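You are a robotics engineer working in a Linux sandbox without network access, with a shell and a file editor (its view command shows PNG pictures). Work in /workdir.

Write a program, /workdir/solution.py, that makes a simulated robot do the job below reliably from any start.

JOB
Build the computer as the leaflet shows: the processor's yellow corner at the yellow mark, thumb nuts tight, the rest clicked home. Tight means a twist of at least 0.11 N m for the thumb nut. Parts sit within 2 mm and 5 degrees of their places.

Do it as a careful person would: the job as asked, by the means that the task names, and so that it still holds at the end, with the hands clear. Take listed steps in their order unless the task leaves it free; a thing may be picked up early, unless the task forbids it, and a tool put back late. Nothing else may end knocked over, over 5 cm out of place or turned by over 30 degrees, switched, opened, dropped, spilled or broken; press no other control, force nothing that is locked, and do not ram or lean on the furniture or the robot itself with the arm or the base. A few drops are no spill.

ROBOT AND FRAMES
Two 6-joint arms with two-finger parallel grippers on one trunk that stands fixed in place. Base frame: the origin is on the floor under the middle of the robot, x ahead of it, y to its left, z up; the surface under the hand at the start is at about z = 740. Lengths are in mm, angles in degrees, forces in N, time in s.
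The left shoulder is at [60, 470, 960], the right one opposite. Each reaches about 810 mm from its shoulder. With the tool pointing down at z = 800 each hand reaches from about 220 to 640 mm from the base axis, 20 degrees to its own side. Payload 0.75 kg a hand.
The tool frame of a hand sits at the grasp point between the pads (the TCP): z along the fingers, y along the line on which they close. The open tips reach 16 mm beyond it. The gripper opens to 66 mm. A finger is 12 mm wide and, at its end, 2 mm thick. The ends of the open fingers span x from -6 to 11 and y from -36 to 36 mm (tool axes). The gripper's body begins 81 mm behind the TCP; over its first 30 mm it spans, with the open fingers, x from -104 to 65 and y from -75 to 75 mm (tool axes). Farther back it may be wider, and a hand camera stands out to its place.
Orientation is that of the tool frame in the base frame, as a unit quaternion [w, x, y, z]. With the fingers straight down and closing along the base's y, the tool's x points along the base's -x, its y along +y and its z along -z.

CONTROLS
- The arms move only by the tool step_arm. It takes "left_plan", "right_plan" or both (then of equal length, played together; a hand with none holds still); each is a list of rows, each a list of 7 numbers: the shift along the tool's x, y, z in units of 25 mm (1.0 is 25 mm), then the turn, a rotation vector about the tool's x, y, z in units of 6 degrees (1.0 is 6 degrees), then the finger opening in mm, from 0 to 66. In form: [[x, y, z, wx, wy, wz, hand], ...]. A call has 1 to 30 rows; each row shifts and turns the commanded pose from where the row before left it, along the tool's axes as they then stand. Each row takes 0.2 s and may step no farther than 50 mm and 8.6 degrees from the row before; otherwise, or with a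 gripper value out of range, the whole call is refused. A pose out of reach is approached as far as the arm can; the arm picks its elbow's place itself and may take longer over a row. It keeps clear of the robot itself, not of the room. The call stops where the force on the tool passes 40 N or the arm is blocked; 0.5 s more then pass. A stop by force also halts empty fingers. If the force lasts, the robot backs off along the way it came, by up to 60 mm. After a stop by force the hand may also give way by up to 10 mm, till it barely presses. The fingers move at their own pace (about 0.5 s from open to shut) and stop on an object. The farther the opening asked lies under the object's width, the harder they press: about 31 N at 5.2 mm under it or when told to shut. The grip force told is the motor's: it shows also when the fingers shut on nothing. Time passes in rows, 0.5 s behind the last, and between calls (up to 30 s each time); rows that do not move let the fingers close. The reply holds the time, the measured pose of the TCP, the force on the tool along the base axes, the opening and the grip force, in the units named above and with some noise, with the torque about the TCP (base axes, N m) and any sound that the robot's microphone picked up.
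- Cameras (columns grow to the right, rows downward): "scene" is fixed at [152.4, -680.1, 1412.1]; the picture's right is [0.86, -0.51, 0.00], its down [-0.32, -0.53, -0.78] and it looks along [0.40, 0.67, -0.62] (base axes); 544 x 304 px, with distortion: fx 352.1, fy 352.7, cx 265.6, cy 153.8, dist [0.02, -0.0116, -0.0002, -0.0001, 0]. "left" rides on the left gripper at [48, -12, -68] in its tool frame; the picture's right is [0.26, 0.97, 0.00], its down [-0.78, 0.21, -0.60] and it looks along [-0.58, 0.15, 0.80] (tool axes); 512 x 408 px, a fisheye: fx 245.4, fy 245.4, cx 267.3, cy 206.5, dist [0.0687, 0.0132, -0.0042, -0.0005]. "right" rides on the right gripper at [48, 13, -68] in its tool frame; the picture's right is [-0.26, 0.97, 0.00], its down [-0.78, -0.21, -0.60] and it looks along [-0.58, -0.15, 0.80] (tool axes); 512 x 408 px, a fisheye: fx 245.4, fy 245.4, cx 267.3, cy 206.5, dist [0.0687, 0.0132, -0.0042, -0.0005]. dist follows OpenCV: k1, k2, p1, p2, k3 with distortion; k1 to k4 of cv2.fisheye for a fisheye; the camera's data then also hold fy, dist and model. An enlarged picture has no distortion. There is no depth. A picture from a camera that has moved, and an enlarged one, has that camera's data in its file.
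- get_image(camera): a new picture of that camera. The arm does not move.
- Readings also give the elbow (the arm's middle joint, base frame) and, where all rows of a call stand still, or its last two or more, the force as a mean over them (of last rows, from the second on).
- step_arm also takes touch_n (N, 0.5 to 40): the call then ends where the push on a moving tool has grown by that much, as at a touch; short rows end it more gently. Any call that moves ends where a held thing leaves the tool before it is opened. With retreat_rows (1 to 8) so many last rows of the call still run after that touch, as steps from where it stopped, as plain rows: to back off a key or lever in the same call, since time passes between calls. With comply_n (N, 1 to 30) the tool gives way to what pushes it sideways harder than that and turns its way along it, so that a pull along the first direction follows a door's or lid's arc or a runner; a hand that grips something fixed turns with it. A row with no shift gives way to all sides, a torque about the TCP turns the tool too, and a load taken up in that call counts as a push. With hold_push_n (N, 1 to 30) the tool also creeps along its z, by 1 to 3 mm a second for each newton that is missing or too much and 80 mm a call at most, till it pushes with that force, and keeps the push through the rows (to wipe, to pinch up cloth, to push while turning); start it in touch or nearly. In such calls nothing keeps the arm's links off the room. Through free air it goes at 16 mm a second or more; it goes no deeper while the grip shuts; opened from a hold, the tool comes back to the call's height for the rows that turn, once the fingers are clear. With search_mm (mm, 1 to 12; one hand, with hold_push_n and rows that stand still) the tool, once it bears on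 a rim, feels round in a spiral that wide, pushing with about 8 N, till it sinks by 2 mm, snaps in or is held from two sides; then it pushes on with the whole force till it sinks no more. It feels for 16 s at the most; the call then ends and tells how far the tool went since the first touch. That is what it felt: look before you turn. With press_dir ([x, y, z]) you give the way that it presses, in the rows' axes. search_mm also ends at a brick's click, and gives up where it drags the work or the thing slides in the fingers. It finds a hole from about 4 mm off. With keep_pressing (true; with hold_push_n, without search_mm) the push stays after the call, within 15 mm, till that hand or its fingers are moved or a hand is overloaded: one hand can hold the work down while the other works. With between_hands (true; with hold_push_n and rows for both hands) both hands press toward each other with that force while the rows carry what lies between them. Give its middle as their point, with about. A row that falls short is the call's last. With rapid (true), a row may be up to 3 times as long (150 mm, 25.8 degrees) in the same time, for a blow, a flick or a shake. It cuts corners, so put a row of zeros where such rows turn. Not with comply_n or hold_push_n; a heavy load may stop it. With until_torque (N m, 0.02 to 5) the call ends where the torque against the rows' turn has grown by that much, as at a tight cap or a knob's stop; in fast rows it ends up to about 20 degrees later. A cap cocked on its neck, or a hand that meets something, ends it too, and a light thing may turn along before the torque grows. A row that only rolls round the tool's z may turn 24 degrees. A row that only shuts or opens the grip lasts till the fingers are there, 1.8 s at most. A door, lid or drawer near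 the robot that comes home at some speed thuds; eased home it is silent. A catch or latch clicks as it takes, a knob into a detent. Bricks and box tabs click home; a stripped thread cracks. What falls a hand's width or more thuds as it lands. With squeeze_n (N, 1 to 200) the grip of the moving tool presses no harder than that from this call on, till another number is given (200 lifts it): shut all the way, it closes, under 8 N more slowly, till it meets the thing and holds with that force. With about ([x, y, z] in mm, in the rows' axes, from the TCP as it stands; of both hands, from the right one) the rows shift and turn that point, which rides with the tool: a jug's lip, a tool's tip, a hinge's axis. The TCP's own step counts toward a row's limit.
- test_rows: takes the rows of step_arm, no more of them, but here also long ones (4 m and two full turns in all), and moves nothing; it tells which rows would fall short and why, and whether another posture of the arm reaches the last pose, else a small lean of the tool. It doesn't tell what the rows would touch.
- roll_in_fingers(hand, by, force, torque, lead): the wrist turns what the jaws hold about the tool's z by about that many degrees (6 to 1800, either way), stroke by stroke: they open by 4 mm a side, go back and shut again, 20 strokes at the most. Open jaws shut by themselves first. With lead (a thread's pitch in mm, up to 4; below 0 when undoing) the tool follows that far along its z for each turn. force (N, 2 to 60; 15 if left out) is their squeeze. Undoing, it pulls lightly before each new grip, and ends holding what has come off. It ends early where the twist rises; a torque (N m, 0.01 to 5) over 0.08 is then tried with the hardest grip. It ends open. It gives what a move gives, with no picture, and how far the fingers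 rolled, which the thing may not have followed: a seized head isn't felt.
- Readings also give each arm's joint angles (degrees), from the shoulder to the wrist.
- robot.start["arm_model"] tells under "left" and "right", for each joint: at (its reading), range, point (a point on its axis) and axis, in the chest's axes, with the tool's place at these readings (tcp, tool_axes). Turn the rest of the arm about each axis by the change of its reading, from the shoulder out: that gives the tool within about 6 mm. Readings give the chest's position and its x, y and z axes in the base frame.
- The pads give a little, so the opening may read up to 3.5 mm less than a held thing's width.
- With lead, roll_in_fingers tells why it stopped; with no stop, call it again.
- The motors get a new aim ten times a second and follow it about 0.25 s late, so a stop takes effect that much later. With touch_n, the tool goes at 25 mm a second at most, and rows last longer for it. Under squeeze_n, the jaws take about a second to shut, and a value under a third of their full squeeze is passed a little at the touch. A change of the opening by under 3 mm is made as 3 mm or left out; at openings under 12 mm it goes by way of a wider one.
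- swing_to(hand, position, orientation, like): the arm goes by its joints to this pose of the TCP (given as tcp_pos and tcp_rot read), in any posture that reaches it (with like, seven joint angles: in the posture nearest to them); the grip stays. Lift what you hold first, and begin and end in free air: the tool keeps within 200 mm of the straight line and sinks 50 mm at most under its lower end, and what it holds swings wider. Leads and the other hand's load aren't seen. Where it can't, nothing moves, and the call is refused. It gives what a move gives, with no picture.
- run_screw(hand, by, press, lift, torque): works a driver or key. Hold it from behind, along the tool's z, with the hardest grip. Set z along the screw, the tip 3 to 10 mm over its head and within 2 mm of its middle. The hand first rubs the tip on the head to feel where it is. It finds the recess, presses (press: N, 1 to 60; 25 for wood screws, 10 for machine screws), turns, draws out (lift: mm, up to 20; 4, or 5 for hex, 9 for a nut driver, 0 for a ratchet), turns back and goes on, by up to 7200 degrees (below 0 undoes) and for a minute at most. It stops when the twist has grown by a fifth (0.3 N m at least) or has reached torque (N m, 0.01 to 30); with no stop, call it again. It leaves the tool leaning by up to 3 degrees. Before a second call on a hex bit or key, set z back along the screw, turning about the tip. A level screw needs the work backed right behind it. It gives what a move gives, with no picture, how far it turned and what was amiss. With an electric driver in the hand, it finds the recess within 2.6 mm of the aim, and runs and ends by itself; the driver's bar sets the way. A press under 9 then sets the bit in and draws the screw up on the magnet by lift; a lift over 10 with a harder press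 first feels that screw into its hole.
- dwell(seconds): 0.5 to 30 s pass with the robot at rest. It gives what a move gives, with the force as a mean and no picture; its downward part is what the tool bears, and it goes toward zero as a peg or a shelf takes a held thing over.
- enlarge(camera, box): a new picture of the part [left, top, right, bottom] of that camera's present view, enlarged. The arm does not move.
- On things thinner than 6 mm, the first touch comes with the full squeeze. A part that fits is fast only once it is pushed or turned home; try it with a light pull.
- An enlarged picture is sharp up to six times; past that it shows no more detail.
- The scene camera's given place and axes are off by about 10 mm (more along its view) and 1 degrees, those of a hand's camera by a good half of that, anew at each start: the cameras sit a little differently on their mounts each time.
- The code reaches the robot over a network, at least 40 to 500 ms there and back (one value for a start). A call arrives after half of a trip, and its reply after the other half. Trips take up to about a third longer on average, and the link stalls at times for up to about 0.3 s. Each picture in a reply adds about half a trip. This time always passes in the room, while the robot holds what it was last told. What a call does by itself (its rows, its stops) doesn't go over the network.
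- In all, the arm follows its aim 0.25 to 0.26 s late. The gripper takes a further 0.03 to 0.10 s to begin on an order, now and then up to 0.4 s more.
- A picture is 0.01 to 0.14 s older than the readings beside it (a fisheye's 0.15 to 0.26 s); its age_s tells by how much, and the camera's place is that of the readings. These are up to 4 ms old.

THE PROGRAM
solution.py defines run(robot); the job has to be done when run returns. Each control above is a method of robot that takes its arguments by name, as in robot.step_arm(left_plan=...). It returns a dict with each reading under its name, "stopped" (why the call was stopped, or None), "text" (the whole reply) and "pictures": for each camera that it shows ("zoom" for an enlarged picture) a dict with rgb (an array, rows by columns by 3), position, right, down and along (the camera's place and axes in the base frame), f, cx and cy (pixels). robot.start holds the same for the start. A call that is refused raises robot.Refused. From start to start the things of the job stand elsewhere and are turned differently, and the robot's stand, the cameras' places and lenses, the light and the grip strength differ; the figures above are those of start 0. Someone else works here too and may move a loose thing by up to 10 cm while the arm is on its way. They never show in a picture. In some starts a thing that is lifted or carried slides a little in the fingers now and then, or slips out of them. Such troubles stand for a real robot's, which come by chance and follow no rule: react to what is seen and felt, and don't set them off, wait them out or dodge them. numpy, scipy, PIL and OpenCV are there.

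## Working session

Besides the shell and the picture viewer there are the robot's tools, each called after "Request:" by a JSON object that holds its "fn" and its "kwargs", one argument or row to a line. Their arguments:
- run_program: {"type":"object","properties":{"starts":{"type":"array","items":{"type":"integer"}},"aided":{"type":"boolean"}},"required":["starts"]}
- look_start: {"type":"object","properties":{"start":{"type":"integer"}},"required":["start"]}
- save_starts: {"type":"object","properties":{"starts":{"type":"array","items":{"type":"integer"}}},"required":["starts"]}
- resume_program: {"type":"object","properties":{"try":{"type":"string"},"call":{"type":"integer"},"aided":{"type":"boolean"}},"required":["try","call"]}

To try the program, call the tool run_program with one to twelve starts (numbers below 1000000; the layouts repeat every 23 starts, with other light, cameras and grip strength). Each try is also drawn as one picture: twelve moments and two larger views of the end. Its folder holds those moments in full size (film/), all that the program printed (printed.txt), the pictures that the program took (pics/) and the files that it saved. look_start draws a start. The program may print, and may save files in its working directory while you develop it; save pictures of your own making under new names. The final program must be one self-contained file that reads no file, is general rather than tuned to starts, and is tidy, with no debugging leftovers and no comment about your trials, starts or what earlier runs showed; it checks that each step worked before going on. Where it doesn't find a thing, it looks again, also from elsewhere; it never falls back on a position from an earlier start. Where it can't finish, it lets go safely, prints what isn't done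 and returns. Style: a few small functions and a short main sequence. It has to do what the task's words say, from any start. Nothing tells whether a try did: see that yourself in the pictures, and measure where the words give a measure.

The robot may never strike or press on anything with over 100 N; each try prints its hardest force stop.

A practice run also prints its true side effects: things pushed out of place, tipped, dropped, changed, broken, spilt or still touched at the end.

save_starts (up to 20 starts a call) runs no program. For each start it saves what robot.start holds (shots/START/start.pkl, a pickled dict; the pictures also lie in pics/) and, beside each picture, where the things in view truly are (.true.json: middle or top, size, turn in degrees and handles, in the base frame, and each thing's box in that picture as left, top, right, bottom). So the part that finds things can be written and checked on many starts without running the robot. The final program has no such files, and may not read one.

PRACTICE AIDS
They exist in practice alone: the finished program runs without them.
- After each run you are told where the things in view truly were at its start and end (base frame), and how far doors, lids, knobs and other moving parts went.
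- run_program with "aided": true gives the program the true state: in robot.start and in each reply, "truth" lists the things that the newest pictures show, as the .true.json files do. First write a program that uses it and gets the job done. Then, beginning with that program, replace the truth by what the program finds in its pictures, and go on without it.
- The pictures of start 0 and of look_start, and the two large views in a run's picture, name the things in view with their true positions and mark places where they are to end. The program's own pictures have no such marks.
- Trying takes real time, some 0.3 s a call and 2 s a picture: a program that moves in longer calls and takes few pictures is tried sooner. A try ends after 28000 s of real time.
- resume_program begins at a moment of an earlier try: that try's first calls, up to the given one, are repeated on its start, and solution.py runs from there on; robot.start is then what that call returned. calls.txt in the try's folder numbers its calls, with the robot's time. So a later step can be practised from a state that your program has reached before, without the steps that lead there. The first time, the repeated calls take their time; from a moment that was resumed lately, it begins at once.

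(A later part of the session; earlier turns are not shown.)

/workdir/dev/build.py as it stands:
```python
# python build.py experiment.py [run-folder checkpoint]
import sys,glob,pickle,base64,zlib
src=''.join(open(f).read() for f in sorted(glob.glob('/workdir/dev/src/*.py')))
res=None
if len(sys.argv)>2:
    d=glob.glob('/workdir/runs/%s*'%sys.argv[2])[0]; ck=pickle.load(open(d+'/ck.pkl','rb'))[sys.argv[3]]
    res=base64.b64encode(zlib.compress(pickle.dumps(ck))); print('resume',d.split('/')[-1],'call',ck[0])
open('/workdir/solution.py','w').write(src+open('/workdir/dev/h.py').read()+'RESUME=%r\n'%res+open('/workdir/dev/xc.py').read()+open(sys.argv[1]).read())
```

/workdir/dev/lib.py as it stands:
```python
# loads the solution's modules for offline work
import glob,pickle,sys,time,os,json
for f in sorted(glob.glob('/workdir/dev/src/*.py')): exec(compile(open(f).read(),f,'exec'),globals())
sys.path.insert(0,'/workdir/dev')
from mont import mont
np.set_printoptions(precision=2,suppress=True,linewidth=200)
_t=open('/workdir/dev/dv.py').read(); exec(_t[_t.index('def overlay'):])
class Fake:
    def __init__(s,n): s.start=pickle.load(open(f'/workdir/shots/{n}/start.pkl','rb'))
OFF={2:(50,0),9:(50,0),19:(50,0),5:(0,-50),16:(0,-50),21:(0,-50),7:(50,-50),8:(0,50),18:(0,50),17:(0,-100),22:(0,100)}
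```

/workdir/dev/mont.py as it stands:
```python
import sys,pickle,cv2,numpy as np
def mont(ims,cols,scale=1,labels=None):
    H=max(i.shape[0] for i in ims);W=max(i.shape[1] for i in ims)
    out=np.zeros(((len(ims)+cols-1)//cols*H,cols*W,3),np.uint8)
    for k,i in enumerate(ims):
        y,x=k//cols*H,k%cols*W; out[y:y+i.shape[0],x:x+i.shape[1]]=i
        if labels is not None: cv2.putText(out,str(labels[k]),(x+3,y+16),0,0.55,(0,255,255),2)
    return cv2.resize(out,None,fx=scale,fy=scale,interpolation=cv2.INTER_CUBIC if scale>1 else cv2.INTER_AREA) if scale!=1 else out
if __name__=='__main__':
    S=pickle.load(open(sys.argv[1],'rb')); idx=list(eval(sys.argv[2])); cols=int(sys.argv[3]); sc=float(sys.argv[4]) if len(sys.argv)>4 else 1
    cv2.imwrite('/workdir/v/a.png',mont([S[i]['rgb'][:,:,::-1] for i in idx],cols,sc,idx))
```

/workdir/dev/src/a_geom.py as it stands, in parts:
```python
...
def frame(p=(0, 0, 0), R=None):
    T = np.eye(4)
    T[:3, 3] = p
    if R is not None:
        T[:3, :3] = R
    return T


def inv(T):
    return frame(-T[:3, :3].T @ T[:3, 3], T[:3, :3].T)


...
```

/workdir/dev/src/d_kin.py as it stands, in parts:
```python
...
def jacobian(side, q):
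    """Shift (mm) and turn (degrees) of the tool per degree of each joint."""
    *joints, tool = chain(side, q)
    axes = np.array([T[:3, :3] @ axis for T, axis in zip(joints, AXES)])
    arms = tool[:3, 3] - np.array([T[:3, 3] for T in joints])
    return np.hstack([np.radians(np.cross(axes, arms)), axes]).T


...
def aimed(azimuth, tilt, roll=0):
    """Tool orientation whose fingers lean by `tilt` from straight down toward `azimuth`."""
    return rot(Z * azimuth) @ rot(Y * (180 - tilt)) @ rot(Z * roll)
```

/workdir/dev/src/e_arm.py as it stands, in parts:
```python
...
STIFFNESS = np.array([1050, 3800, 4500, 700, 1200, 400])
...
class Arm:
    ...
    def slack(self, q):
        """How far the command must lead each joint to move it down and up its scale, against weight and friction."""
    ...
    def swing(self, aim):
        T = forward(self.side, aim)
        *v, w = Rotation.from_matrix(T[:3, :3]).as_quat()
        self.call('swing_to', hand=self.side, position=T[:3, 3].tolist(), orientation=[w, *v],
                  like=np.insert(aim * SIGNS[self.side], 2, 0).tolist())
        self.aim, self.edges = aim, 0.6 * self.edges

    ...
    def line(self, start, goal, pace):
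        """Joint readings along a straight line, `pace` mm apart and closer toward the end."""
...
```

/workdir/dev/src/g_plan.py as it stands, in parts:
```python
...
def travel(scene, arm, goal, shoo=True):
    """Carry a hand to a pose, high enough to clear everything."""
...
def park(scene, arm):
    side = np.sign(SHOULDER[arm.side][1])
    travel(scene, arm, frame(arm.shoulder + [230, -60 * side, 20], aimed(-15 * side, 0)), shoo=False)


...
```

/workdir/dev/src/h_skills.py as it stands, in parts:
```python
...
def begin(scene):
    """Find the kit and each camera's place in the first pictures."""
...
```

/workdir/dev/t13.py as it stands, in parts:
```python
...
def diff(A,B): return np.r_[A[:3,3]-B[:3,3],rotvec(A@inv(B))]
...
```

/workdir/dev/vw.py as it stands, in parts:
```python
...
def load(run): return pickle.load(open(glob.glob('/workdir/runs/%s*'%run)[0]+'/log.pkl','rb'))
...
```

```bash
cd /workdir/dev; cat > t24.py <<'E'
from lib import *
import pickle
def tau(side,q,f,m):
    J=jacobian(side,q); return np.degrees(J[:3]).T@f+J[3:].T@m*1000
for s in (52,53):
    rec=pickle.load(open('/workdir/runs/033_start%d/rec.pkl'%s,'rb'))
    last=None
    for side,j,k,aim,q,f,m,sl,ed in rec[147:175]:
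        t=-tau(side,q,f,m)
        if k=='start': print(q)
        print(side[0],j,'%-6s'%(k if isinstance(k,str) else ''),'lead',np.round(aim-q,2),'tau/K',np.round(t/STIFFNESS,2),'dq',np.round(q-last,2) if last is not None else '')
        last=q
E
python t24.py
```

```text
[31.03 46.41 62.68  6.43 35.55 -4.78]
r 1 start  lead [-0.14 -2.11 -0.15  0.31 -0.49 -0.55] tau/K [ 0.34 -0.04  0.14  0.07  0.43  0.  ] dq 
r 1 move   lead [ 0.23 -2.21 -0.97  0.34 -0.3  -0.36] tau/K [ 0.23 -0.28 -0.14  0.09 -0.12 -0.02] dq [ 0.27 -0.88 -0.32 -0.11  1.58 -0.08]
r 1 move   lead [-0.2  -0.66 -0.3  -0.42 -0.24  0.57] tau/K [0.18 0.2  0.08 0.05 0.03 0.01] dq [-0.13  0.79  0.81  0.88 -1.96 -1.03]
r 1        lead [ 0.24 -0.64 -0.61 -0.59 -0.14  1.04] tau/K [ 0.3   0.06 -0.03  0.13 -0.11  0.1 ] dq [ 0.    0.19 -0.03 -0.3  -0.02  0.27]
r 1        lead [ 0.3  -0.73 -0.91 -0.49 -0.    0.9 ] tau/K [ 0.44 -0.16 -0.21  0.15 -0.42  0.03] dq [-0.    0.18 -0.1  -0.2   0.18  0.3 ]
r 1        lead [ 0.28 -0.91 -1.14 -0.49  0.09  0.9 ] tau/K [-0.43 -0.09 -0.15 -0.05 -0.33  0.08] dq [ 0.04 -0.05 -0.08 -0.1   0.42  0.11]
r 1        lead [ 0.31 -0.71 -0.68 -0.45 -0.3   0.91] tau/K [ 0.03 -0.15 -0.2   0.02 -0.43 -0.01] dq [-0.01  0.05 -0.08  0.03 -0.24 -0.08]
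r 1        lead [ 0.19 -0.81 -0.69 -0.29 -0.35  0.69] tau/K [ 0.66  0.16 -0.04  0.16 -0.23  0.01] dq [ 0.02  0.33 -0.01 -0.01 -0.15  0.  ]
r 1        lead [ 0.31 -1.23  0.11 -0.37 -0.42  0.78] tau/K [0.45 0.12 0.1  0.16 0.16 0.07] dq [-0.02  0.02 -0.03  0.02 -0.31  0.02]
r 1        lead [ 0.05 -1.3  -0.1  -0.21 -0.36  0.33] tau/K [ 0.    0.    0.08 -0.05  0.18 -0.08] dq [ 0.03  0.03  0.72  0.17 -0.49 -0.04]
r 1        lead [-0.32 -0.69 -0.33 -0.15 -0.51  0.03] tau/K [ 0.26  0.23  0.06  0.04 -0.04 -0.01] dq [-0.01 -0.02  0.05  0.4  -0.22 -0.41]
r 1        lead [-0.39 -0.62 -0.19 -0.17 -0.58  0.12] tau/K [-0.5  -0.01 -0.1  -0.1  -0.28 -0.  ] dq [-0.06  0.13 -0.06  0.22 -0.18 -0.38]
r 1 dwell  lead [-0.26 -0.63 -0.24 -0.26 -0.57  0.21] tau/K [-0.3   0.05 -0.05 -0.07 -0.2  -0.03] dq [-0.13  0.01  0.05  0.09 -0.01 -0.09]
r 1 move   lead [-0.36 -2.21 -1.27 -0.23  0.11  0.22] tau/K [-0.32 -0.22 -0.05 -0.07  0.06 -0.01] dq [-0.11 -1.19 -1.88 -0.91  3.24  1.3 ]
r 1 move   lead [-0.23 -0.64  0.1   0.08 -0.73 -0.09] tau/K [ 0.51  0.13  0.04  0.1   0.01 -0.06] dq [-0.15  0.98  0.21  0.12 -1.03 -0.49]
r 1        lead [ 0.46 -0.7   0.06 -0.22 -0.59  0.6 ] tau/K [-0.05  0.13  0.07 -0.07  0.05 -0.06] dq [ 0.05  0.14  0.15 -0.42 -0.4   0.48]
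r 1        lead [ 0.34 -0.7  -0.41 -0.23 -0.23  0.54] tau/K [0.03 0.24 0.11 0.01 0.1  0.06] dq [ 0.29  0.    0.07 -0.21  0.02  0.4 ]
r 1        lead [-0.36 -0.71 -0.18  0.1  -0.41 -0.11] tau/K [ 0.08  0.21  0.14 -0.08  0.21 -0.09] dq [-0.2   0.04  0.15  0.63 -0.13 -0.88]
r 1        lead [ 0.03 -0.59 -1.04 -0.15 -0.18  0.29] tau/K [-0.18  0.01 -0.15 -0.04 -0.42 -0.01] dq [-0.08  0.28 -1.17 -0.31  1.35  0.4 ]
r 1        lead [ 0.19 -1.21  0.36  0.01 -0.74  0.18] tau/K [ 0.03  0.08  0.08 -0.02  0.13 -0.01] dq [ 0.33  0.17  0.2  -0.48 -0.62  0.7 ]
r 1        lead [-0.52 -1.24  0.38  0.31 -0.75 -0.46] tau/K [ 0.7   0.12  0.12  0.14  0.23 -0.07] dq [-0.08  0.04  0.39  0.56 -0.32 -0.71]
r 1        lead [-0.39 -1.   -0.01  0.21 -0.54 -0.29] tau/K [0.1  0.15 0.17 0.   0.31 0.03] dq [-0.32  0.02  0.75  0.39 -0.82 -0.61]
r 1        lead [ 0.37 -0.8   0.03 -0.17 -0.64  0.46] tau/K [ 0.43  0.1   0.01  0.15 -0.07  0.04] dq [ 0.14 -0.02  0.06 -0.51 -0.28  0.69]
r 1        lead [ 0.24 -0.71  0.06 -0.04 -0.64  0.3 ] tau/K [-0.09  0.16  0.09 -0.04  0.1   0.03] dq [ 0.2   0.03  0.06 -0.17 -0.21  0.23]
r 1 dwell  lead [ 0.2  -0.72  0.01 -0.04 -0.65  0.29] tau/K [ 0.19  0.05  0.02  0.03 -0.02  0.01] dq [0.04 0.   0.05 0.01 0.02 0.01]
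r 1 move   lead [ 0.19 -2.24 -1.    0.28  0.01 -0.38] tau/K [ 0.1  -0.4  -0.19  0.14 -0.15  0.11] dq [-0.01 -1.27 -1.93  0.18  2.71 -0.04]
r 1 move   lead [ 0.15 -0.43 -0.66  0.28  0.23 -0.12] tau/K [-0.37  0.15  0.08 -0.14  0.07 -0.06] dq [ 0.11  0.61  1.52  0.1  -2.09 -0.39]
r 1        lead [-0.44 -0.41 -1.3   0.24  0.17 -0.38] tau/K [ 0.32  0.04 -0.13  0.11 -0.36  0.  ] dq [-0.16  0.4  -0.67  0.63  1.01 -0.76]
[ 25.92  52.4   49.88   7.51  43.76 -16.49]
r 1 start  lead [-0.14 -0.44  0.03  0.23 -0.82 -0.52] tau/K [ 0.28  0.05  0.04  0.04  0.05 -0.12] dq 
r 1 move   lead [ 0.24 -2.57 -0.22 -0.08 -0.2   0.33] tau/K [-0.7  -0.19  0.05 -0.23  0.35 -0.03] dq [ 0.22 -0.97  0.14 -0.22  0.97 -0.02]
r 1 move   lead [-0.   -0.52 -0.25  0.12 -0.46  0.  ] tau/K [-0.14  0.3   0.16 -0.11  0.16 -0.02] dq [ 0.02  0.82  0.85  0.34 -1.67 -0.55]
r 1        lead [-0.35 -0.85 -0.17  0.34 -0.49 -0.33] tau/K [-0.06  0.01 -0.05 -0.03 -0.15 -0.04] dq [-0.    0.21 -0.04  0.07  0.15 -0.15]
r 1        lead [-0.42 -0.96 -0.4   0.17 -0.48 -0.13] tau/K [-0.46 -0.18 -0.29 -0.08 -0.74 -0.01] dq [-0.06  0.78 -2.38 -0.01  1.93  0.01]
r 1        lead [-0.29 -1.38 -0.88  0.12 -0.01 -0.07] tau/K [-0.48 -0.04 -0.1  -0.15 -0.28 -0.07] dq [-0.22  0.01 -0.08 -0.01  0.5   0.  ]
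r 1        lead [ 0.41 -2.05 -0.   -0.   -0.51  0.51] tau/K [ 0.6  -0.17 -0.1   0.2  -0.13  0.03] dq [ 0.06 -0.04  0.01 -0.46  0.23  0.42]
r 1        lead [ 0.35 -1.83  0.61  0.08 -0.72  0.39] tau/K [0.64 0.02 0.09 0.19 0.26 0.02] dq [ 0.24  0.04  0.17 -0.1  -0.84  0.19]
r 1        lead [ 0.27 -2.11  0.58  0.19 -0.67  0.26] tau/K [0.09 0.13 0.18 0.01 0.42 0.03] dq [ 0.07 -0.02  0.99 -0.02 -0.7   0.  ]
r 1        lead [-0.38 -1.91  0.3   0.32 -0.5  -0.29] tau/K [ 0.22  0.05  0.15 -0.04  0.42 -0.13] dq [-0.15  0.01  0.61  0.61 -0.6  -0.69]
r 1        lead [ 0.3  -1.58  0.28  0.07 -0.51  0.53] tau/K [ 0.05  0.2   0.21 -0.02  0.44  0.07] dq [-0.07 -0.03  0.06 -0.21 -0.41 -0.01]
r 1        lead [ 0.26 -1.45  0.37  0.11 -0.59  0.36] tau/K [0.38 0.43 0.26 0.07 0.35 0.07] dq [ 0.16  0.01  0.32 -0.07 -0.48  0.23]
r 1 dwell  lead [ 0.25 -1.46  0.33  0.11 -0.6   0.36] tau/K [-0.23  0.19  0.13 -0.09  0.2   0.06] dq [0.02 0.01 0.03 0.   0.01 0.  ]
r 1 move   lead [-0.2  -2.29 -1.12 -0.28 -0.11  0.46] tau/K [-0.37 -0.09 -0.   -0.1   0.1   0.01] dq [-0.53 -1.42 -1.61  0.26  2.33  0.27]
r 1 move   lead [ 0.35 -0.57 -0.77 -0.12 -0.15 -0.18] tau/K [ 0.32  0.16  0.    0.08 -0.15  0.01] dq [ 0.1   0.91  1.76  0.02 -1.86 -0.29]
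r 1        lead [ 0.34 -0.37 -1.39  0.09  0.01  0.25] tau/K [-0.55 -0.03 -0.17 -0.13 -0.53  0.04] dq [ 0.07  0.54 -2.04 -0.51  1.72  0.01]
r 1        lead [ 0.01 -0.92 -0.49  0.23 -0.18 -0.27] tau/K [ 0.13  0.06  0.06  0.01  0.1  -0.04] dq [ 0.02  0.08  0.23  0.21 -0.43 -0.03]
r 1        lead [-0.36 -0.38 -1.97  0.27  0.42 -0.32] tau/K [ 0.7  -0.33 -0.33  0.25 -0.69 -0.12] dq [ 0.01  0.   -0.02  0.12  0.41 -0.27]
r 1        lead [-0.31 -0.71 -0.83  0.26 -0.03 -0.29] tau/K [ 0.    0.04  0.07 -0.01  0.16 -0.04] dq [-0.13 -0.01  0.05  0.19 -0.38 -0.31]
r 1        lead [ 0.3  -0.83 -0.4   0.12 -0.31  0.25] tau/K [0.2  0.18 0.13 0.08 0.21 0.06] dq [ 0.13 -0.01  0.46 -0.36 -0.55  0.35]
r 1        lead [ 0.   -0.57 -0.1   0.35 -0.35 -0.22] tau/K [0.46 0.32 0.16 0.15 0.17 0.11] dq [ 0.07  0.02  0.04  0.04 -0.56  0.03]
r 1        lead [ 0.1  -0.68  0.12  0.36 -0.41 -0.19] tau/K [-0.15  0.07  0.04 -0.03  0.05  0.04] dq [ 0.02  0.17  0.38 -0.02 -0.6   0.02]
r 1        lead [-0.41 -0.96 -0.01  0.38 -0.29 -0.46] tau/K [ 0.1   0.15  0.08  0.02  0.12 -0.04] dq [-0.05 -0.    0.23  0.43  0.13 -0.49]
r 1        lead [-0.39 -0.75 -0.1   0.35 -0.38 -0.42] tau/K [-0.33 -0.01 -0.05 -0.08 -0.17  0.  ] dq [-0.14  0.28  0.03  0.19 -0.3  -0.3 ]
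r 1 dwell  lead [-0.31 -0.76 -0.27  0.25 -0.19 -0.28] tau/K [-0.16  0.24  0.18 -0.11  0.3  -0.01] dq [-0.07  0.01  0.16  0.1  -0.19 -0.14]
r 1 move   lead [ 0.27 -2.73 -0.42  0.15 -0.46  0.21] tau/K [ 0.22 -0.21 -0.04  0.07  0.12 -0.06] dq [ 0.46 -1.11 -3.08 -1.08  3.45  2.04]
r 1 move   lead [-0.21 -0.85 -0.26  0.23 -0.16 -0.09] tau/K [ 0.14  0.03  0.03  0.01  0.06 -0.06] dq [ 0.01  0.77  2.05  0.48 -2.33 -0.64]
r 1        lead [ 0.31 -0.73 -0.86 -0.39 -0.07  0.85] tau/K [ 0.58  0.05 -0.13  0.22 -0.47  0.02] dq [-0.02  0.31 -1.66 -0.03  1.65  0.1 ]
```

```bash
cd /workdir/dev; cat > x2.py <<'E'
def experiment(scene):
    rng=np.random.default_rng(0); rec=[]
    begin(scene)
    for arm,s in zip(scene.arms,(-1,1)):
        for j,(p,az,tilt) in enumerate((((-45,-150*s,130),40*s,0),((110,-90*s,110),35*s,35))):
            T0=frame(p,aimed(az,tilt)); travel(scene,arm,T0)
            q0=arm.q.copy()
            def note(k): rec.append((arm.side,j,k,arm.aim.copy(),arm.q.copy(),scene.robot.t,arm.slack(arm.q)-arm.edges))
            note('start')
            for i in range(40):
                goal=q0+rng.normal(size=6)*0.4
                band=arm.slack(arm.q)-arm.edges
                arm.swing(goal+np.where(goal>arm.q,band[1],band[0])); note('swing')
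        park(scene,arm)
    pickle.dump(rec,open('rec.pkl','wb'))
E
python build.py x2.py
```

```text
(no output)
```

Request:
{"fn": "run_program", "kwargs": {
  "starts": [52,53,54]
}}

```text
start 52: the program ran to its end; ended at 223 s after 172 calls; force stops 0; side effects: none; picture: runs/034_start52/film.png
truly, at the start (base frame, mm): green motherboard middle [550.0, 270.0, 775.0], turned -90.0 degrees; processor middle [385.0, 190.0, 760.0], turned -90.0 degrees; copper cooler middle [385.0, 310.0, 766.0], turned -90.0 degrees; thumb nut middle [380.0, 115.0, 769.0], turned -90.0 degrees; thumb nut middle [380.0, 63.0, 769.0], turned -90.0 degrees; thumb nut middle [380.0, 11.0, 769.0], turned -90.0 degrees; thumb nut middle [318.0, -50.0, 753.0], turned -169.0 degrees; cooler fan middle [380.0, -110.0, 755.0], turned -90.0 degrees; purple heat sink middle [365.0, -205.0, 755.0], turned -90.0 degrees; memory stick middle [590.0, -215.0, 768.0], turned -90.0 degrees; memory stick middle [590.0, -260.0, 768.0], turned -90.0 degrees; graphics card middle [480.0, -338.0, 787.0], turned -90.0 degrees; sound card middle [415.0, -341.0, 780.0], turned -90.0 degrees; teal drive middle [610.0, -320.0, 798.0], turned -90.0 degrees; teal drive middle [610.0, -380.0, 798.0], turned -90.0 degrees; green power button middle [360.0, -310.0, 761.0], turned -90.0 degrees
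truly, at the end (base frame, mm): green motherboard middle [550.0, 270.0, 775.0], turned -90.0 degrees; processor middle [385.0, 190.0, 760.0], turned -90.0 degrees; copper cooler middle [385.0, 310.0, 766.0], turned -90.0 degrees; thumb nut middle [380.0, 115.0, 769.0], turned -90.0 degrees; thumb nut middle [380.0, 63.0, 769.0], turned -90.0 degrees; thumb nut middle [380.0, 11.0, 769.0], turned -90.0 degrees; thumb nut middle [318.0, -50.0, 753.0], turned -169.0 degrees; cooler fan middle [380.0, -110.0, 755.0], turned -90.0 degrees; purple heat sink middle [365.0, -205.0, 755.0], turned -90.0 degrees; memory stick middle [590.0, -215.0, 768.0], turned -90.0 degrees; memory stick middle [590.0, -260.0, 768.0], turned -90.0 degrees; graphics card middle [480.0, -338.0, 787.0], turned -90.0 degrees; sound card middle [415.0, -341.0, 780.0], turned -90.0 degrees; teal drive middle [610.0, -320.0, 798.0], turned -90.0 degrees; teal drive middle [610.0, -380.0, 798.0], turned -90.0 degrees; green power button middle [360.0, -310.0, 761.0], turned -90.0 degrees

start 53: the program ran to its end; ended at 221 s after 172 calls; force stops 0; side effects: none; picture: runs/034_start53/film.png
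truly, at the start (base frame, mm): green motherboard middle [600.0, 220.0, 775.0], turned -90.0 degrees; processor middle [435.0, 140.0, 760.0], turned -90.0 degrees; copper cooler middle [435.0, 260.0, 766.0], turned -90.0 degrees; thumb nut middle [340.0, 75.0, 748.0], turned -114.0 degrees; thumb nut middle [399.0, 12.0, 756.0], turned 172.0 degrees; thumb nut middle [347.0, -19.0, 748.0], turned -172.0 degrees; thumb nut middle [354.0, -112.0, 748.0], turned 145.0 degrees; cooler fan middle [430.0, -160.0, 755.0], turned -90.0 degrees; purple heat sink middle [415.0, -255.0, 755.0], turned -90.0 degrees; memory stick middle [640.0, -265.0, 768.0], turned -90.0 degrees; memory stick middle [640.0, -310.0, 768.0], turned -90.0 degrees; graphics card middle [530.0, -388.0, 787.0], turned -90.0 degrees; sound card middle [465.0, -391.0, 780.0], turned -90.0 degrees; teal drive middle [660.0, -370.0, 798.0], turned -90.0 degrees; teal drive middle [660.0, -430.0, 798.0], turned -90.0 degrees; green power button middle [410.0, -360.0, 761.0], turned -90.0 degrees
truly, at the end (base frame, mm): green motherboard middle [600.0, 220.0, 775.0], turned -90.0 degrees; processor middle [435.0, 140.0, 760.0], turned -90.0 degrees; copper cooler middle [435.0, 260.0, 766.0], turned -90.0 degrees; thumb nut middle [340.0, 75.0, 748.0], turned -114.0 degrees; thumb nut middle [399.0, 12.0, 756.0], turned 172.0 degrees; thumb nut middle [347.0, -19.0, 748.0], turned -172.0 degrees; thumb nut middle [354.0, -112.0, 748.0], turned 145.0 degrees; cooler fan middle [430.0, -160.0, 755.0], turned -90.0 degrees; purple heat sink middle [415.0, -255.0, 755.0], turned -90.0 degrees; memory stick middle [640.0, -265.0, 768.0], turned -90.0 degrees; memory stick middle [640.0, -310.0, 768.0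], turned -90.0 degrees; graphics card middle [530.0, -388.0, 787.0], turned -90.0 degrees; sound card middle [465.0, -391.0, 780.0], turned -90.0 degrees; teal drive middle [660.0, -370.0, 798.0], turned -90.0 degrees; teal drive middle [660.0, -430.0, 798.0], turned -90.0 degrees; green power button middle [410.0, -360.0, 761.0], turned -90.0 degrees

start 54: the program ran to its end; ended at 176 s after 172 calls; force stops 0; side effects: none; picture: runs/034_start54/film.png
truly, at the start (base frame, mm): green motherboard middle [550.0, 320.0, 775.0], turned -90.0 degrees; processor middle [385.0, 240.0, 760.0], turned -90.0 degrees; copper cooler middle [385.0, 360.0, 766.0], turned -90.0 degrees; thumb nut middle [315.0, 224.0, 753.0], turned -169.0 degrees; thumb nut middle [356.0, 88.0, 756.0], turned -92.0 degrees; thumb nut middle [302.0, 49.0, 748.0], turned 172.0 degrees; thumb nut middle [318.0, -31.0, 753.0], turned -174.0 degrees; cooler fan middle [380.0, -60.0, 755.0], turned -90.0 degrees; purple heat sink middle [313.0, -120.0, 752.0], turned -90.0 degrees; memory stick middle [590.0, -165.0, 768.0], turned -90.0 degrees; memory stick middle [590.0, -210.0, 768.0], turned -90.0 degrees; graphics card middle [480.0, -288.0, 787.0], turned -90.0 degrees; sound card middle [415.0, -291.0, 780.0], turned -90.0 degrees; teal drive middle [610.0, -270.0, 798.0], turned -90.0 degrees; teal drive middle [610.0, -330.0, 798.0], turned -90.0 degrees; green power button middle [360.0, -260.0, 761.0], turned -90.0 degrees
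truly, at the end (base frame, mm): green motherboard middle [550.0, 320.0, 775.0], turned -90.0 degrees; processor middle [385.0, 240.0, 760.0], turned -90.0 degrees; copper cooler middle [385.0, 360.0, 766.0], turned -90.0 degrees; thumb nut middle [315.0, 224.0, 753.0], turned -169.0 degrees; thumb nut middle [356.0, 88.0, 756.0], turned -92.0 degrees; thumb nut middle [302.0, 49.0, 748.0], turned 172.0 degrees; thumb nut middle [318.0, -31.0, 753.0], turned -174.0 degrees; cooler fan middle [380.0, -60.0, 755.0], turned -90.0 degrees; purple heat sink middle [313.0, -120.0, 752.0], turned -90.0 degrees; memory stick middle [590.0, -165.0, 768.0], turned -90.0 degrees; memory stick middle [590.0, -210.0, 768.0], turned -90.0 degrees; graphics card middle [480.0, -288.0, 787.0], turned -90.0 degrees; sound card middle [415.0, -291.0, 780.0], turned -90.0 degrees; teal drive middle [610.0, -270.0, 798.0], turned -90.0 degrees; teal drive middle [610.0, -330.0, 798.0], turned -90.0 degrees; green power button middle [360.0, -260.0, 761.0], turned -90.0 degrees
```

```bash
cd /workdir/dev; cat > t25.py <<'E'
from lib import *
import pickle
try:
    import matplotlib; print('mpl')
except Exception as e: print('nompl')
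W=260
im=np.full((W*4,W*6,3),255,np.uint8)
for row,(s,side,j) in enumerate(((52,'left',1),(52,'right',0),(53,'right',1),(54,'left',1))):
    rec=[r for r in pickle.load(open('/workdir/runs/034_start%d/rec.pkl'%s,'rb')) if r[0]==side and r[1]==j]
    aim=np.array([r[3] for r in rec]); q=np.array([r[4] for r in rec]); print(q[0],np.diff([r[5] for r in rec]).mean(),rec[0][6])
    for k in range(6):
        x=(aim[1:]-q[:-1])[:,k]; y=(aim[1:]-q[1:])[:,k]; c=rec[0][6][:,k].mean()
        o=np.array([k*W+W//2,row*W+W//2]); 
        cv2.rectangle(im,(k*W,row*W),(k*W+W,row*W+W),(0,0,0)); 
        for g in np.arange(-2,2.1,.5):
            cv2.line(im,(k*W,int(o[1]-g*100)),(k*W+W,int(o[1]-g*100)),(220,220,220)) if abs(g)<1.3 else 0
        for a,b in zip(x-c,y-c): cv2.circle(im,(int(o[0]+a*55),int(o[1]-b*100)),2,(0,0,255),-1)
cv2.imwrite('/workdir/v/a.png',im)
E
python t25.py
```

```text
nompl
[-36.    52.64  51.2   -0.04  39.81  -3.03] 1.2075 [[-0.25 -2.5  -0.92 -0.15 -0.53 -0.3 ]
 [ 0.25 -0.71 -0.22  0.15 -0.19  0.3 ]]
[35.55 32.86 77.08  4.53 70.48 -4.48] 1.19 [[-0.25 -1.86 -0.74 -0.1  -0.17 -0.3 ]
 [ 0.25 -0.46 -0.04  0.2   0.17  0.3 ]]
[ 26.11  52.76  49.55   7.7   43.64 -16.79] 1.1700000000000004 [[-0.25 -2.49 -0.92 -0.09 -0.5  -0.3 ]
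 [ 0.25 -0.71 -0.22  0.21 -0.16  0.3 ]]
[-33.96  47.3   62.75   3.98  36.85   5.68] 0.9225 [[-0.25 -2.39 -0.9  -0.12 -0.5  -0.3 ]
 [ 0.25 -0.67 -0.2   0.18 -0.16  0.3 ]]
```

View /workdir/v/a.png

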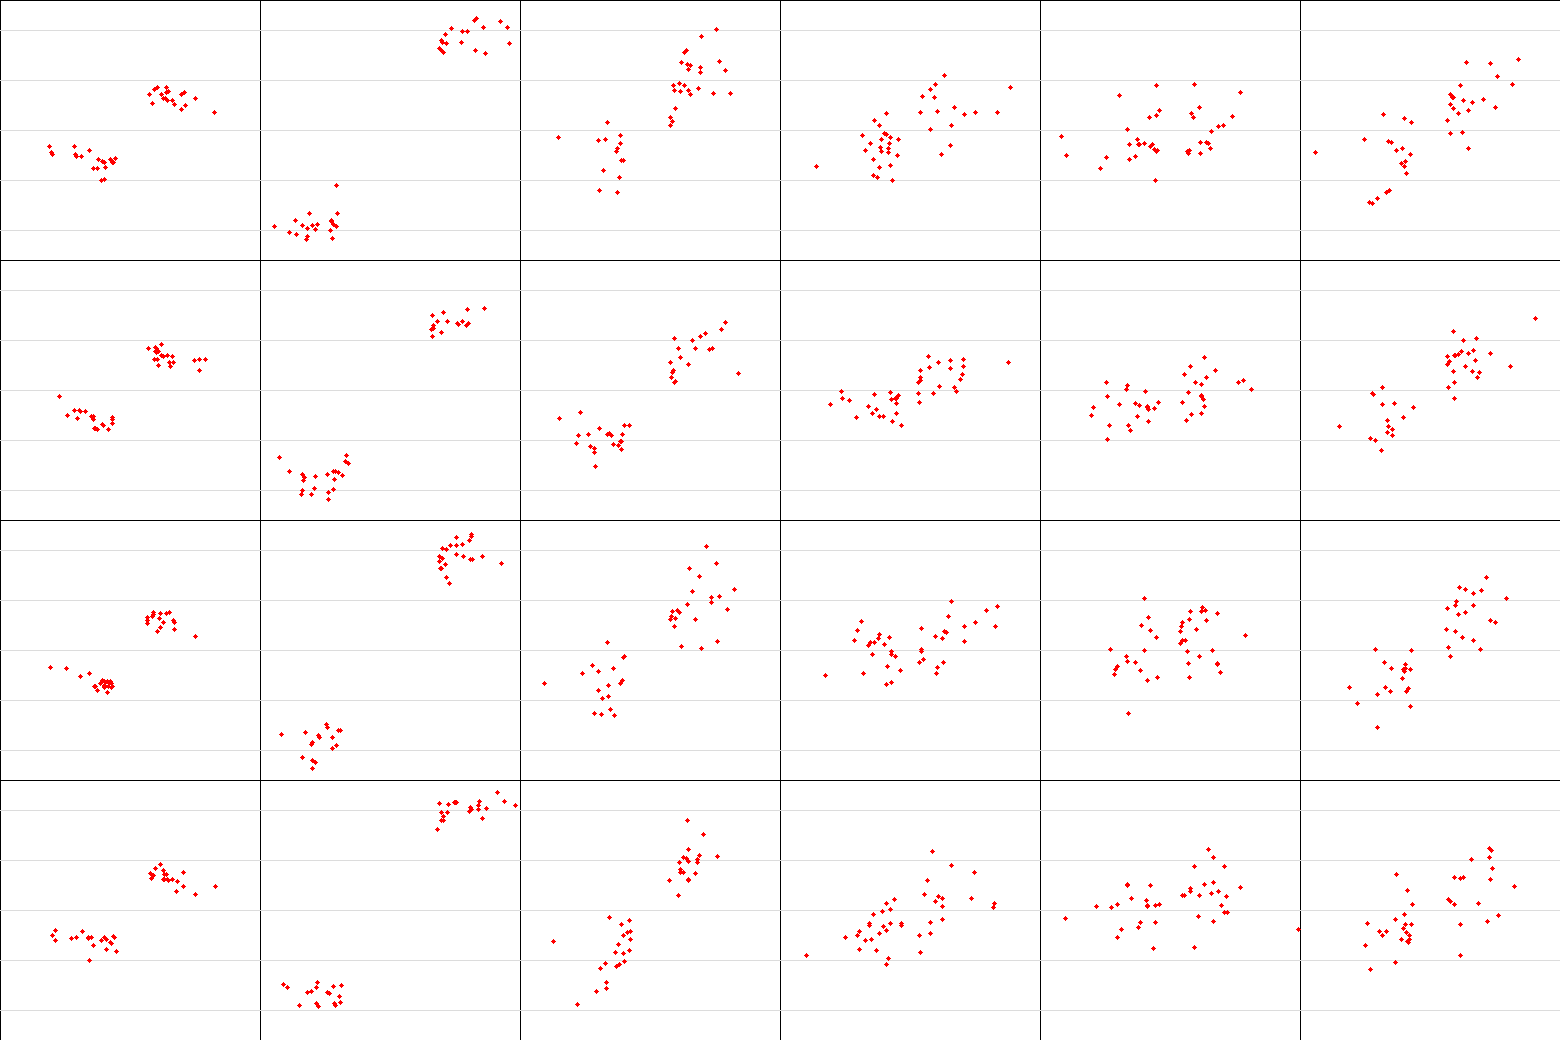

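```bash
cd /workdir/dev; cat > t26.py <<'E'
from lib import *
import pickle
from scipy.optimize import least_squares
for (s,side,j) in ((52,'left',1),(52,'right',0),(53,'right',1),(54,'left',1)):
    rec=[r for r in pickle.load(open('/workdir/runs/034_start%d/rec.pkl'%s,'rb')) if r[0]==side and r[1]==j]
    aim=np.array([r[3] for r in rec]); q=np.array([r[4] for r in rec])
    lead=(aim-q)[1:]; sg=np.sign((aim[1:]-q[:-1])-rec[0][6].mean(0)); J=jacobian(side,q[0])
    R=np.zeros_like(lead); da=np.diff(aim,axis=0); dq=np.diff(q,axis=0)
    for k in range(6):
        A=np.c_[np.ones(len(sg)),sg[:,k]]; c=np.linalg.lstsq(A,lead[:,k],rcond=None)[0]; R[:,k]=lead[:,k]-A@c
    print(s,side,'std',R.std(0),'cart',(R@J.T).std(0)); print(np.corrcoef(R.T))
    # regress on the step of the aim
    for k in range(6):
        A=np.c_[np.ones(len(sg)),sg[:,k],da]; c=np.linalg.lstsq(A,lead[:,k],rcond=None)[0]; print(k,c,(lead[:,k]-A@c).std().round(3))
E
python t26.py
```

```text
52 left std [0.08 0.11 0.23 0.19 0.22 0.25] cart [0.81 0.85 1.65 0.19 0.21 0.16]
[[ 1.    0.24 -0.11 -0.43  0.12  0.4 ]
 [ 0.24  1.   -0.37  0.08  0.42  0.03]
 [-0.11 -0.37  1.   -0.02 -0.54  0.1 ]
 [-0.43  0.08 -0.02  1.    0.01 -0.66]
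 [ 0.12  0.42 -0.54  0.01  1.   -0.06]
 [ 0.4   0.03  0.1  -0.66 -0.06  1.  ]]
0 [ 0.01  0.35 -0.04  0.   -0.02 -0.04 -0.01 -0.02] 0.068
1 [-1.63  0.88  0.01  0.03 -0.01  0.   -0.02 -0.04] 0.092
2 [-0.41  0.26 -0.02 -0.04  0.11 -0.06  0.02  0.05] 0.194
3 [ 0.    0.17  0.02 -0.   -0.03  0.04  0.   -0.02] 0.184
4 [-0.41  0.02 -0.03  0.03  0.02  0.05  0.12 -0.03] 0.204
5 [ 0.    0.23 -0.04  0.    0.02 -0.14  0.01  0.11] 0.212
52 right std [0.07 0.1  0.15 0.12 0.16 0.18] cart [0.5  0.52 0.56 0.12 0.14 0.13]
[[ 1.    0.02 -0.19 -0.51  0.1   0.59]
 [ 0.02  1.   -0.77 -0.11  0.72  0.03]
 [-0.19 -0.77  1.    0.35 -0.77 -0.29]
 [-0.51 -0.11  0.35  1.   -0.18 -0.6 ]
 [ 0.1   0.72 -0.77 -0.18  1.    0.19]
 [ 0.59  0.03 -0.29 -0.6   0.19  1.  ]]
0 [ 0.02  0.39 -0.11  0.   -0.02 -0.02  0.    0.03] 0.057
1 [-1.27  0.71 -0.01  0.05 -0.04 -0.02 -0.    0.03] 0.083
2 [-0.46  0.37  0.02 -0.01  0.09  0.04  0.   -0.06] 0.136
3 [ 0.04  0.1   0.    0.02  0.03  0.05  0.01 -0.03] 0.107
4 [-0.09  0.01 -0.04  0.01 -0.06 -0.    0.09  0.07] 0.145
5 [ 0.03  0.17 -0.06 -0.02 -0.04 -0.   -0.04  0.19] 0.145
53 right std [0.07 0.13 0.23 0.19 0.24 0.21] cart [0.75 0.58 1.43 0.17 0.22 0.15]
[[ 1.   -0.27  0.26 -0.54 -0.17  0.28]
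 [-0.27  1.   -0.62 -0.03  0.67  0.  ]
 [ 0.26 -0.62  1.    0.25 -0.66 -0.21]
 [-0.54 -0.03  0.25  1.   -0.3  -0.65]
 [-0.17  0.67 -0.66 -0.3   1.    0.19]
 [ 0.28  0.   -0.21 -0.65  0.19  1.  ]]
0 [-0.01  0.36 -0.07  0.   -0.   -0.02 -0.    0.01] 0.057
1 [-1.58  0.87 -0.04  0.06 -0.01  0.    0.01 -0.02] 0.112
2 [-0.5   0.27  0.07 -0.07  0.16 -0.01 -0.01  0.06] 0.19
3 [ 0.11  0.04  0.1  -0.03 -0.01  0.06 -0.03 -0.04] 0.166
4 [-0.3   0.09 -0.06  0.09  0.03  0.02  0.03 -0.01] 0.198
5 [ 0.02  0.2  -0.09  0.04 -0.01  0.03  0.07  0.19] 0.163
54 left std [0.07 0.08 0.21 0.21 0.2  0.24] cart [0.69 0.65 1.28 0.18 0.18 0.17]
[[ 1.   -0.1   0.21 -0.61 -0.35  0.45]
 [-0.1   1.   -0.39  0.15  0.62 -0.21]
 [ 0.21 -0.39  1.   -0.16 -0.69  0.1 ]
 [-0.61  0.15 -0.16  1.    0.26 -0.58]
 [-0.35  0.62 -0.69  0.26  1.   -0.21]
 [ 0.45 -0.21  0.1  -0.58 -0.21  1.  ]]
0 [ 0.01  0.35 -0.06 -0.01  0.   -0.04  0.   -0.03] 0.054
1 [-1.45  0.87  0.02  0.04 -0.02  0.03  0.01 -0.01] 0.07
2 [-0.54  0.36 -0.08 -0.06  0.14 -0.06 -0.01  0.02] 0.134
3 [-0.05  0.09  0.01  0.01 -0.03  0.09 -0.    0.05] 0.191
4 [-0.24  0.05  0.04  0.06 -0.05  0.06  0.11 -0.  ] 0.161
5 [ 0.    0.14  0.   -0.01 -0.01 -0.14 -0.01  0.09] 0.213
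```

```bash
cd /workdir/dev; cat > t27.py <<'E'
from lib import *
import pickle
seqs={'swing':[], 'nudge':[]}
for s in (52,53,54):
    rec=pickle.load(open('/workdir/runs/034_start%d/rec.pkl'%s,'rb'))
    for side in ('left','right'):
        for j in (0,1):
            r=[x for x in rec if x[0]==side and x[1]==j]
            seqs['swing'].append((side,np.array([x[3] for x in r]),np.array([x[4] for x in r]),np.arange(len(r))>1))
for s in (52,53,54,55):
    rec=pickle.load(open('/workdir/runs/033_start%d/rec.pkl'%s,'rb'))
    for side in ('left','right'):
        r=[x for x in rec if x[0]==side and x[1]==1]
        if r[0][4][2]>40: seqs['nudge'].append((side,np.array([x[3] for x in r]),np.array([x[4] for x in r]),np.array([not isinstance(x[2],str) for x in r])))
def sim(side,aim,J,lam,w,tp,tr,it,ticks,extra,seed):
    W=np.r_[1,1,1,w,w,w]; A=J*W[:,None]; G=A.T@np.linalg.inv(A@A.T+lam**2*np.eye(6))*W
    c=aim[0].copy(); out=[c]
    for a,b in zip(aim,aim[1:]):
        for t in list(np.arange(1,ticks+1)/ticks)+[1]*extra:
            g=a+(b-a)*t
            for _ in range(it):
                e=J@(g-c)
                if np.linalg.norm(e[:3])<tp and np.linalg.norm(e[3:])<tr: break
                c=c+G@e
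        out.append(c)
    return np.array(out)
def resid(seq,p):
    side,aim,q,use=seq
    J=jacobian(side,q.mean(0)); J=J*np.r_[[1e-3*57.3]*3,1,1,1][:,None]  # m/rad
    c=aim if p is None else sim(side,np.radians(aim),J,*p)*57.29578
    R=np.zeros((len(q)-1,6))
    for k in range(6):
        x=(c[1:]-q[:-1])[:,k]; y=(c[1:]-q[1:])[:,k]; u=use[1:]
        los=np.linspace(y.min()-.2,np.median(y),25); his=np.linspace(np.median(y),y.max()+.2,25)
        E=np.clip(x,los[:,None,None],his[None,:,None])-y
        i,j=np.unravel_index((E[...,u]**2).sum(-1).argmin(),E.shape[:2]); R[:,k]=E[i,j]
    return R[use[1:]], R[use[1:]]@jacobian(side,q.mean(0))[:3].T
def score(kind,p):
    r=[resid(s,p) for s in seqs[kind]]; return np.vstack([a for a,b in r]).std(0),np.vstack([b for a,b in r]).std(0)
if __name__=='__main__':
  for kind in ('swing','nudge'):
    print(kind,'exact',*score(kind,None))
    rng=np.random.default_rng(0); res=[]
    for i in range(350):
        p=(10**rng.uniform(-2.3,-.7),rng.choice([1,.5,.3,.15]),10**rng.uniform(-4,-2.6),10**rng.uniform(-3,-1.7),int(rng.choice([1,2,3,6,12,30])),int(rng.choice([1,2,4])),int(rng.choice([0,5])),0)
        a,b=score(kind,p); res.append((np.linalg.norm(a),p,a,b))
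    for r in sorted(res,key=lambda r:r[0])[:8]: print(round(r[0],3),['%.4g'%v for v in r[1]],r[2],r[3])
E
python t27.py
```

```text
swing exact [0.08 0.24 0.59 0.17 0.39 0.19] [0.67 0.66 2.62]
0.763 ['0.145', '1', '0.0001315', '0.01328', '12', '4', '5', '0'] [0.08 0.24 0.56 0.17 0.38 0.19] [0.65 0.66 2.41]
0.763 ['0.02931', '1', '0.0002575', '0.003922', '6', '4', '0', '0'] [0.08 0.24 0.56 0.17 0.38 0.19] [0.64 0.66 2.4 ]
0.764 ['0.01992', '0.5', '0.000201', '0.002902', '3', '2', '0', '0'] [0.08 0.24 0.56 0.17 0.38 0.19] [0.64 0.66 2.4 ]
0.764 ['0.05238', '0.3', '0.0001141', '0.001051', '2', '1', '5', '0'] [0.08 0.24 0.56 0.17 0.38 0.19] [0.65 0.65 2.4 ]
0.764 ['0.02807', '1', '0.0005418', '0.001092', '3', '4', '5', '0'] [0.08 0.24 0.56 0.17 0.38 0.19] [0.64 0.66 2.38]
0.764 ['0.01075', '0.15', '0.0001046', '0.001397', '6', '1', '0', '0'] [0.08 0.24 0.56 0.17 0.38 0.19] [0.65 0.65 2.43]
0.764 ['0.02303', '0.5', '0.0009367', '0.005769', '6', '4', '5', '0'] [0.08 0.24 0.56 0.17 0.38 0.19] [0.64 0.65 2.42]
0.764 ['0.0144', '0.15', '0.000183', '0.003117', '12', '4', '5', '0'] [0.08 0.24 0.56 0.17 0.38 0.19] [0.65 0.66 2.45]
nudge exact [0.06 0.1  0.24 0.14 0.24 0.17] [0.61 0.6  1.38]
0.416 ['0.005684', '0.3', '0.001465', '0.007815', '1', '1', '5', '0'] [0.06 0.1  0.24 0.14 0.23 0.17] [0.62 0.6  1.39]
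0.417 ['0.007978', '1', '0.001389', '0.0015', '30', '2', '5', '0'] [0.06 0.1  0.24 0.14 0.23 0.17] [0.61 0.6  1.38]
0.418 ['0.006396', '0.5', '0.000594', '0.001734', '1', '4', '0', '0'] [0.06 0.1  0.24 0.14 0.24 0.17] [0.61 0.61 1.38]
0.418 ['0.005163', '1', '0.0001618', '0.001997', '30', '4', '5', '0'] [0.06 0.1  0.24 0.14 0.24 0.17] [0.61 0.6  1.38]
0.418 ['0.005353', '1', '0.0001852', '0.01854', '6', '4', '0', '0'] [0.06 0.1  0.24 0.14 0.24 0.17] [0.61 0.6  1.38]
0.418 ['0.006073', '1', '0.0001308', '0.00157', '2', '4', '0', '0'] [0.06 0.1  0.24 0.14 0.24 0.17] [0.61 0.6  1.38]
0.418 ['0.02333', '0.5', '0.0001438', '0.003381', '6', '1', '0', '0'] [0.05 0.1  0.24 0.14 0.24 0.17] [0.6  0.61 1.38]
0.418 ['0.005893', '0.5', '0.0002819', '0.01728', '12', '4', '5', '0'] [0.06 0.1  0.24 0.14 0.24 0.17] [0.61 0.6  1.38]
```

```bash
cd /workdir/dev; cat > t28.py <<'E'
from t27 import *
for k in seqs: seqs[k]=[s for s in seqs[k] if s[2][0][2]>40]
def res2(seq,p):
    side,aim,q,use=seq
    J=jacobian(side,q.mean(0)); J=J*np.r_[[1e-3*57.3]*3,1,1,1][:,None]
    lead=np.radians(aim-q)
    if p is not None:
        lam,w,tp,tr,it=p
        W=np.r_[1,1,1,w,w,w]; A=J*W[:,None]; G=A.T@np.linalg.inv(A@A.T+lam**2*np.eye(6))*W
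        c=np.zeros_like(lead)
        for _ in range(it):
            e=(lead-c)@J.T; go=(np.linalg.norm(e[:,:3],axis=1)>tp)|(np.linalg.norm(e[:,3:],axis=1)>tr)
            c+=go[:,None]*(e@G.T)
        lead=c
    lead=np.degrees(lead)[1:]; dq=np.diff(q,axis=0); out=[]
    for k in range(6):
        r=[];m=[]
        for sg in (1,-1):
            u=use[1:]&(sg*dq[:,k]>0.2)
            if u.sum()>3: r+=list(lead[u,k]-lead[u,k].mean()); m.append(lead[u,k].mean())
        out.append(r)
    return out
def score2(kind,p):
    r=[res2(s,p) for s in seqs[kind]]; return np.array([np.std(sum((x[k] for x in r),[])) for k in range(6)])
for kind in seqs:
    print(kind,'exact',score2(kind,None))
    rng=np.random.default_rng(0); res=[]
    for i in range(1000):
        p=(10**rng.uniform(-2.3,-.9),rng.choice([1,.5,.3,.15]),10**rng.uniform(-4,-2.6),10**rng.uniform(-3,-1.7),int(rng.choice([1,2,3,6,12,30])))
        a=score2(kind,p); res.append((np.linalg.norm(a),p,a))
    for r in sorted(res,key=lambda r:r[0])[:5]: print(round(r[0],3),['%.4g'%v for v in r[1]],r[2])
    # linear regression of each moved joint's lead on the other joints' leads / steps
s=seqs['swing'][1]; np.set_printoptions(linewidth=200)
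for a,q,d in list(zip(s[1][1:],s[2][1:],np.diff(s[2],axis=0)))[:25]: print(a-q,d)
E
python t28.py
```

```text
swing exact [0.07 0.12 0.21 0.17 0.2  0.2 ]
0.292 ['0.08483', '0.15', '0.0009813', '0.01061', '1'] [0.06 0.1  0.15 0.1  0.17 0.1 ]
0.292 ['0.08513', '0.15', '0.0001061', '0.002254', '1'] [0.06 0.1  0.15 0.1  0.17 0.1 ]
0.292 ['0.07849', '0.15', '0.00209', '0.007516', '3'] [0.06 0.1  0.15 0.11 0.17 0.11]
0.292 ['0.07694', '0.15', '0.001762', '0.002724', '1'] [0.06 0.1  0.15 0.11 0.17 0.11]
0.293 ['0.0743', '0.15', '0.00158', '0.01787', '6'] [0.06 0.1  0.15 0.11 0.16 0.11]
nudge exact [0.06 0.14 0.34 0.17 0.26 0.21]
0.165 ['0.1185', '0.15', '0.0002106', '0.008936', '1'] [0.04 0.08 0.09 0.04 0.08 0.06]
0.167 ['0.1163', '0.15', '0.0004295', '0.003259', '1'] [0.04 0.08 0.09 0.04 0.08 0.06]
0.168 ['0.1145', '0.15', '0.001241', '0.00415', '1'] [0.04 0.08 0.09 0.04 0.08 0.06]
0.169 ['0.1137', '0.15', '0.001158', '0.001983', '1'] [0.04 0.08 0.09 0.04 0.08 0.06]
0.174 ['0.1075', '0.15', '0.0007547', '0.001055', '1'] [0.04 0.08 0.1  0.05 0.08 0.06]
[ 0.3  -2.56  0.04 -0.07 -0.32  0.25] [ 0.47 -0.08  0.08 -0.27  0.84  0.13]
[-0.26 -0.52 -1.05 -0.13 -0.01 -0.31] [-0.61  0.92 -0.08 -0.24 -1.27 -0.13]
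[ 0.25 -2.57  0.22  0.16 -0.59 -0.04] [ 0.56 -1.13 -0.12  0.84  0.57  0.41]
[-0.16 -0.59 -0.88 -0.46 -0.5   0.15] [-0.84  1.11 -0.21 -0.2  -0.6  -1.  ]
[ 0.43 -2.57 -0.13 -0.35 -0.55  0.45] [ 0.24 -0.44 -0.02 -0.   -0.09  0.11]
[ 0.17 -0.81 -0.45 -0.2  -0.57  0.27] [ 1.36  0.15  0.25 -0.61  0.54  0.5 ]
[-0.25 -2.66 -0.5   0.17 -0.56 -0.36] [-1.17 -0.66 -0.85  1.03  0.56 -0.1 ]
[-0.29 -2.17 -0.76  0.09 -0.63 -0.21] [-0.06 -0.41 -0.41 -0.73 -0.89 -0.4 ]
[-0.32 -0.84  0.43 -0.18 -0.54  0.66] [-0.14  0.97  0.21 -0.36  0.92  0.43]
[-0.38 -2.62  0.02  0.22 -0.74  0.19] [-0.07 -0.08  0.77  0.59 -0.88  0.5 ]
[ 0.37 -2.57  0.37 -0.37 -0.59 -0.11] [ 0.62 -0.01 -0.   -1.33  0.79 -0.64]
[-0.39 -2.44 -0.22  0.18 -0.35  0.1 ] [-0.28 -0.63  0.39  1.42 -0.78  0.22]
[ 0.38 -2.55  0.07 -0.1  -0.56 -0.43] [ 0.29 -0.08  0.1  -0.1  -0.02 -0.  ]
[-0.25 -0.82 -0.53 -0.18 -0.5   0.32] [-0.74  0.77  0.32 -0.21 -0.18  0.08]
[ 0.24 -2.55 -0.79  0.17 -0.48 -0.34] [ 0.76 -0.37 -0.4   0.02  0.8  -0.18]
[-0.51 -2.59  0.1   0.33 -0.52 -0.24] [-0.02 -0.52 -0.1  -0.1  -0.19 -0.11]
[-0.32 -0.84 -0.16  0.05 -0.65 -0.03] [-0.18  0.21  0.47 -0.6  -0.44  0.61]
[ 0.31 -0.62 -0.98  0.45 -0.19 -0.61] [ 0.33  0.32 -0.45  0.    0.22 -0.12]
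[ 0.27 -0.6  -1.18  0.43  0.09 -0.68] [ 0.13  0.11 -0.31  1.41 -0.7  -0.27]
[-0.33 -2.52 -0.19 -0.48  0.02  0.68] [ 0.01 -0.14  0.17 -0.11  0.91 -0.01]
[-0.16 -0.58 -0.   -0.14 -0.62 -0.13] [-1.3   0.68  0.34 -0.58 -0.37 -0.58]
[ 0.21 -2.63 -0.67  0.55 -0.48 -0.19] [ 0.73 -0.8  -0.71  0.09  0.69  0.89]
[ 0.4  -0.49 -0.36 -0.51 -0.21  0.07] [ 0.04  0.45  0.25  0.19 -0.39 -0.42]
[-0.32 -0.75 -0.88 -0.06 -0.5   0.32] [ 0.02  0.17 -0.18 -0.8  -0.44  0.11]
[-0.2  -2.57 -0.18 -0.24 -0.16  0.21] [-0.53 -0.64  0.05  0.82 -0.39  0.21]
```

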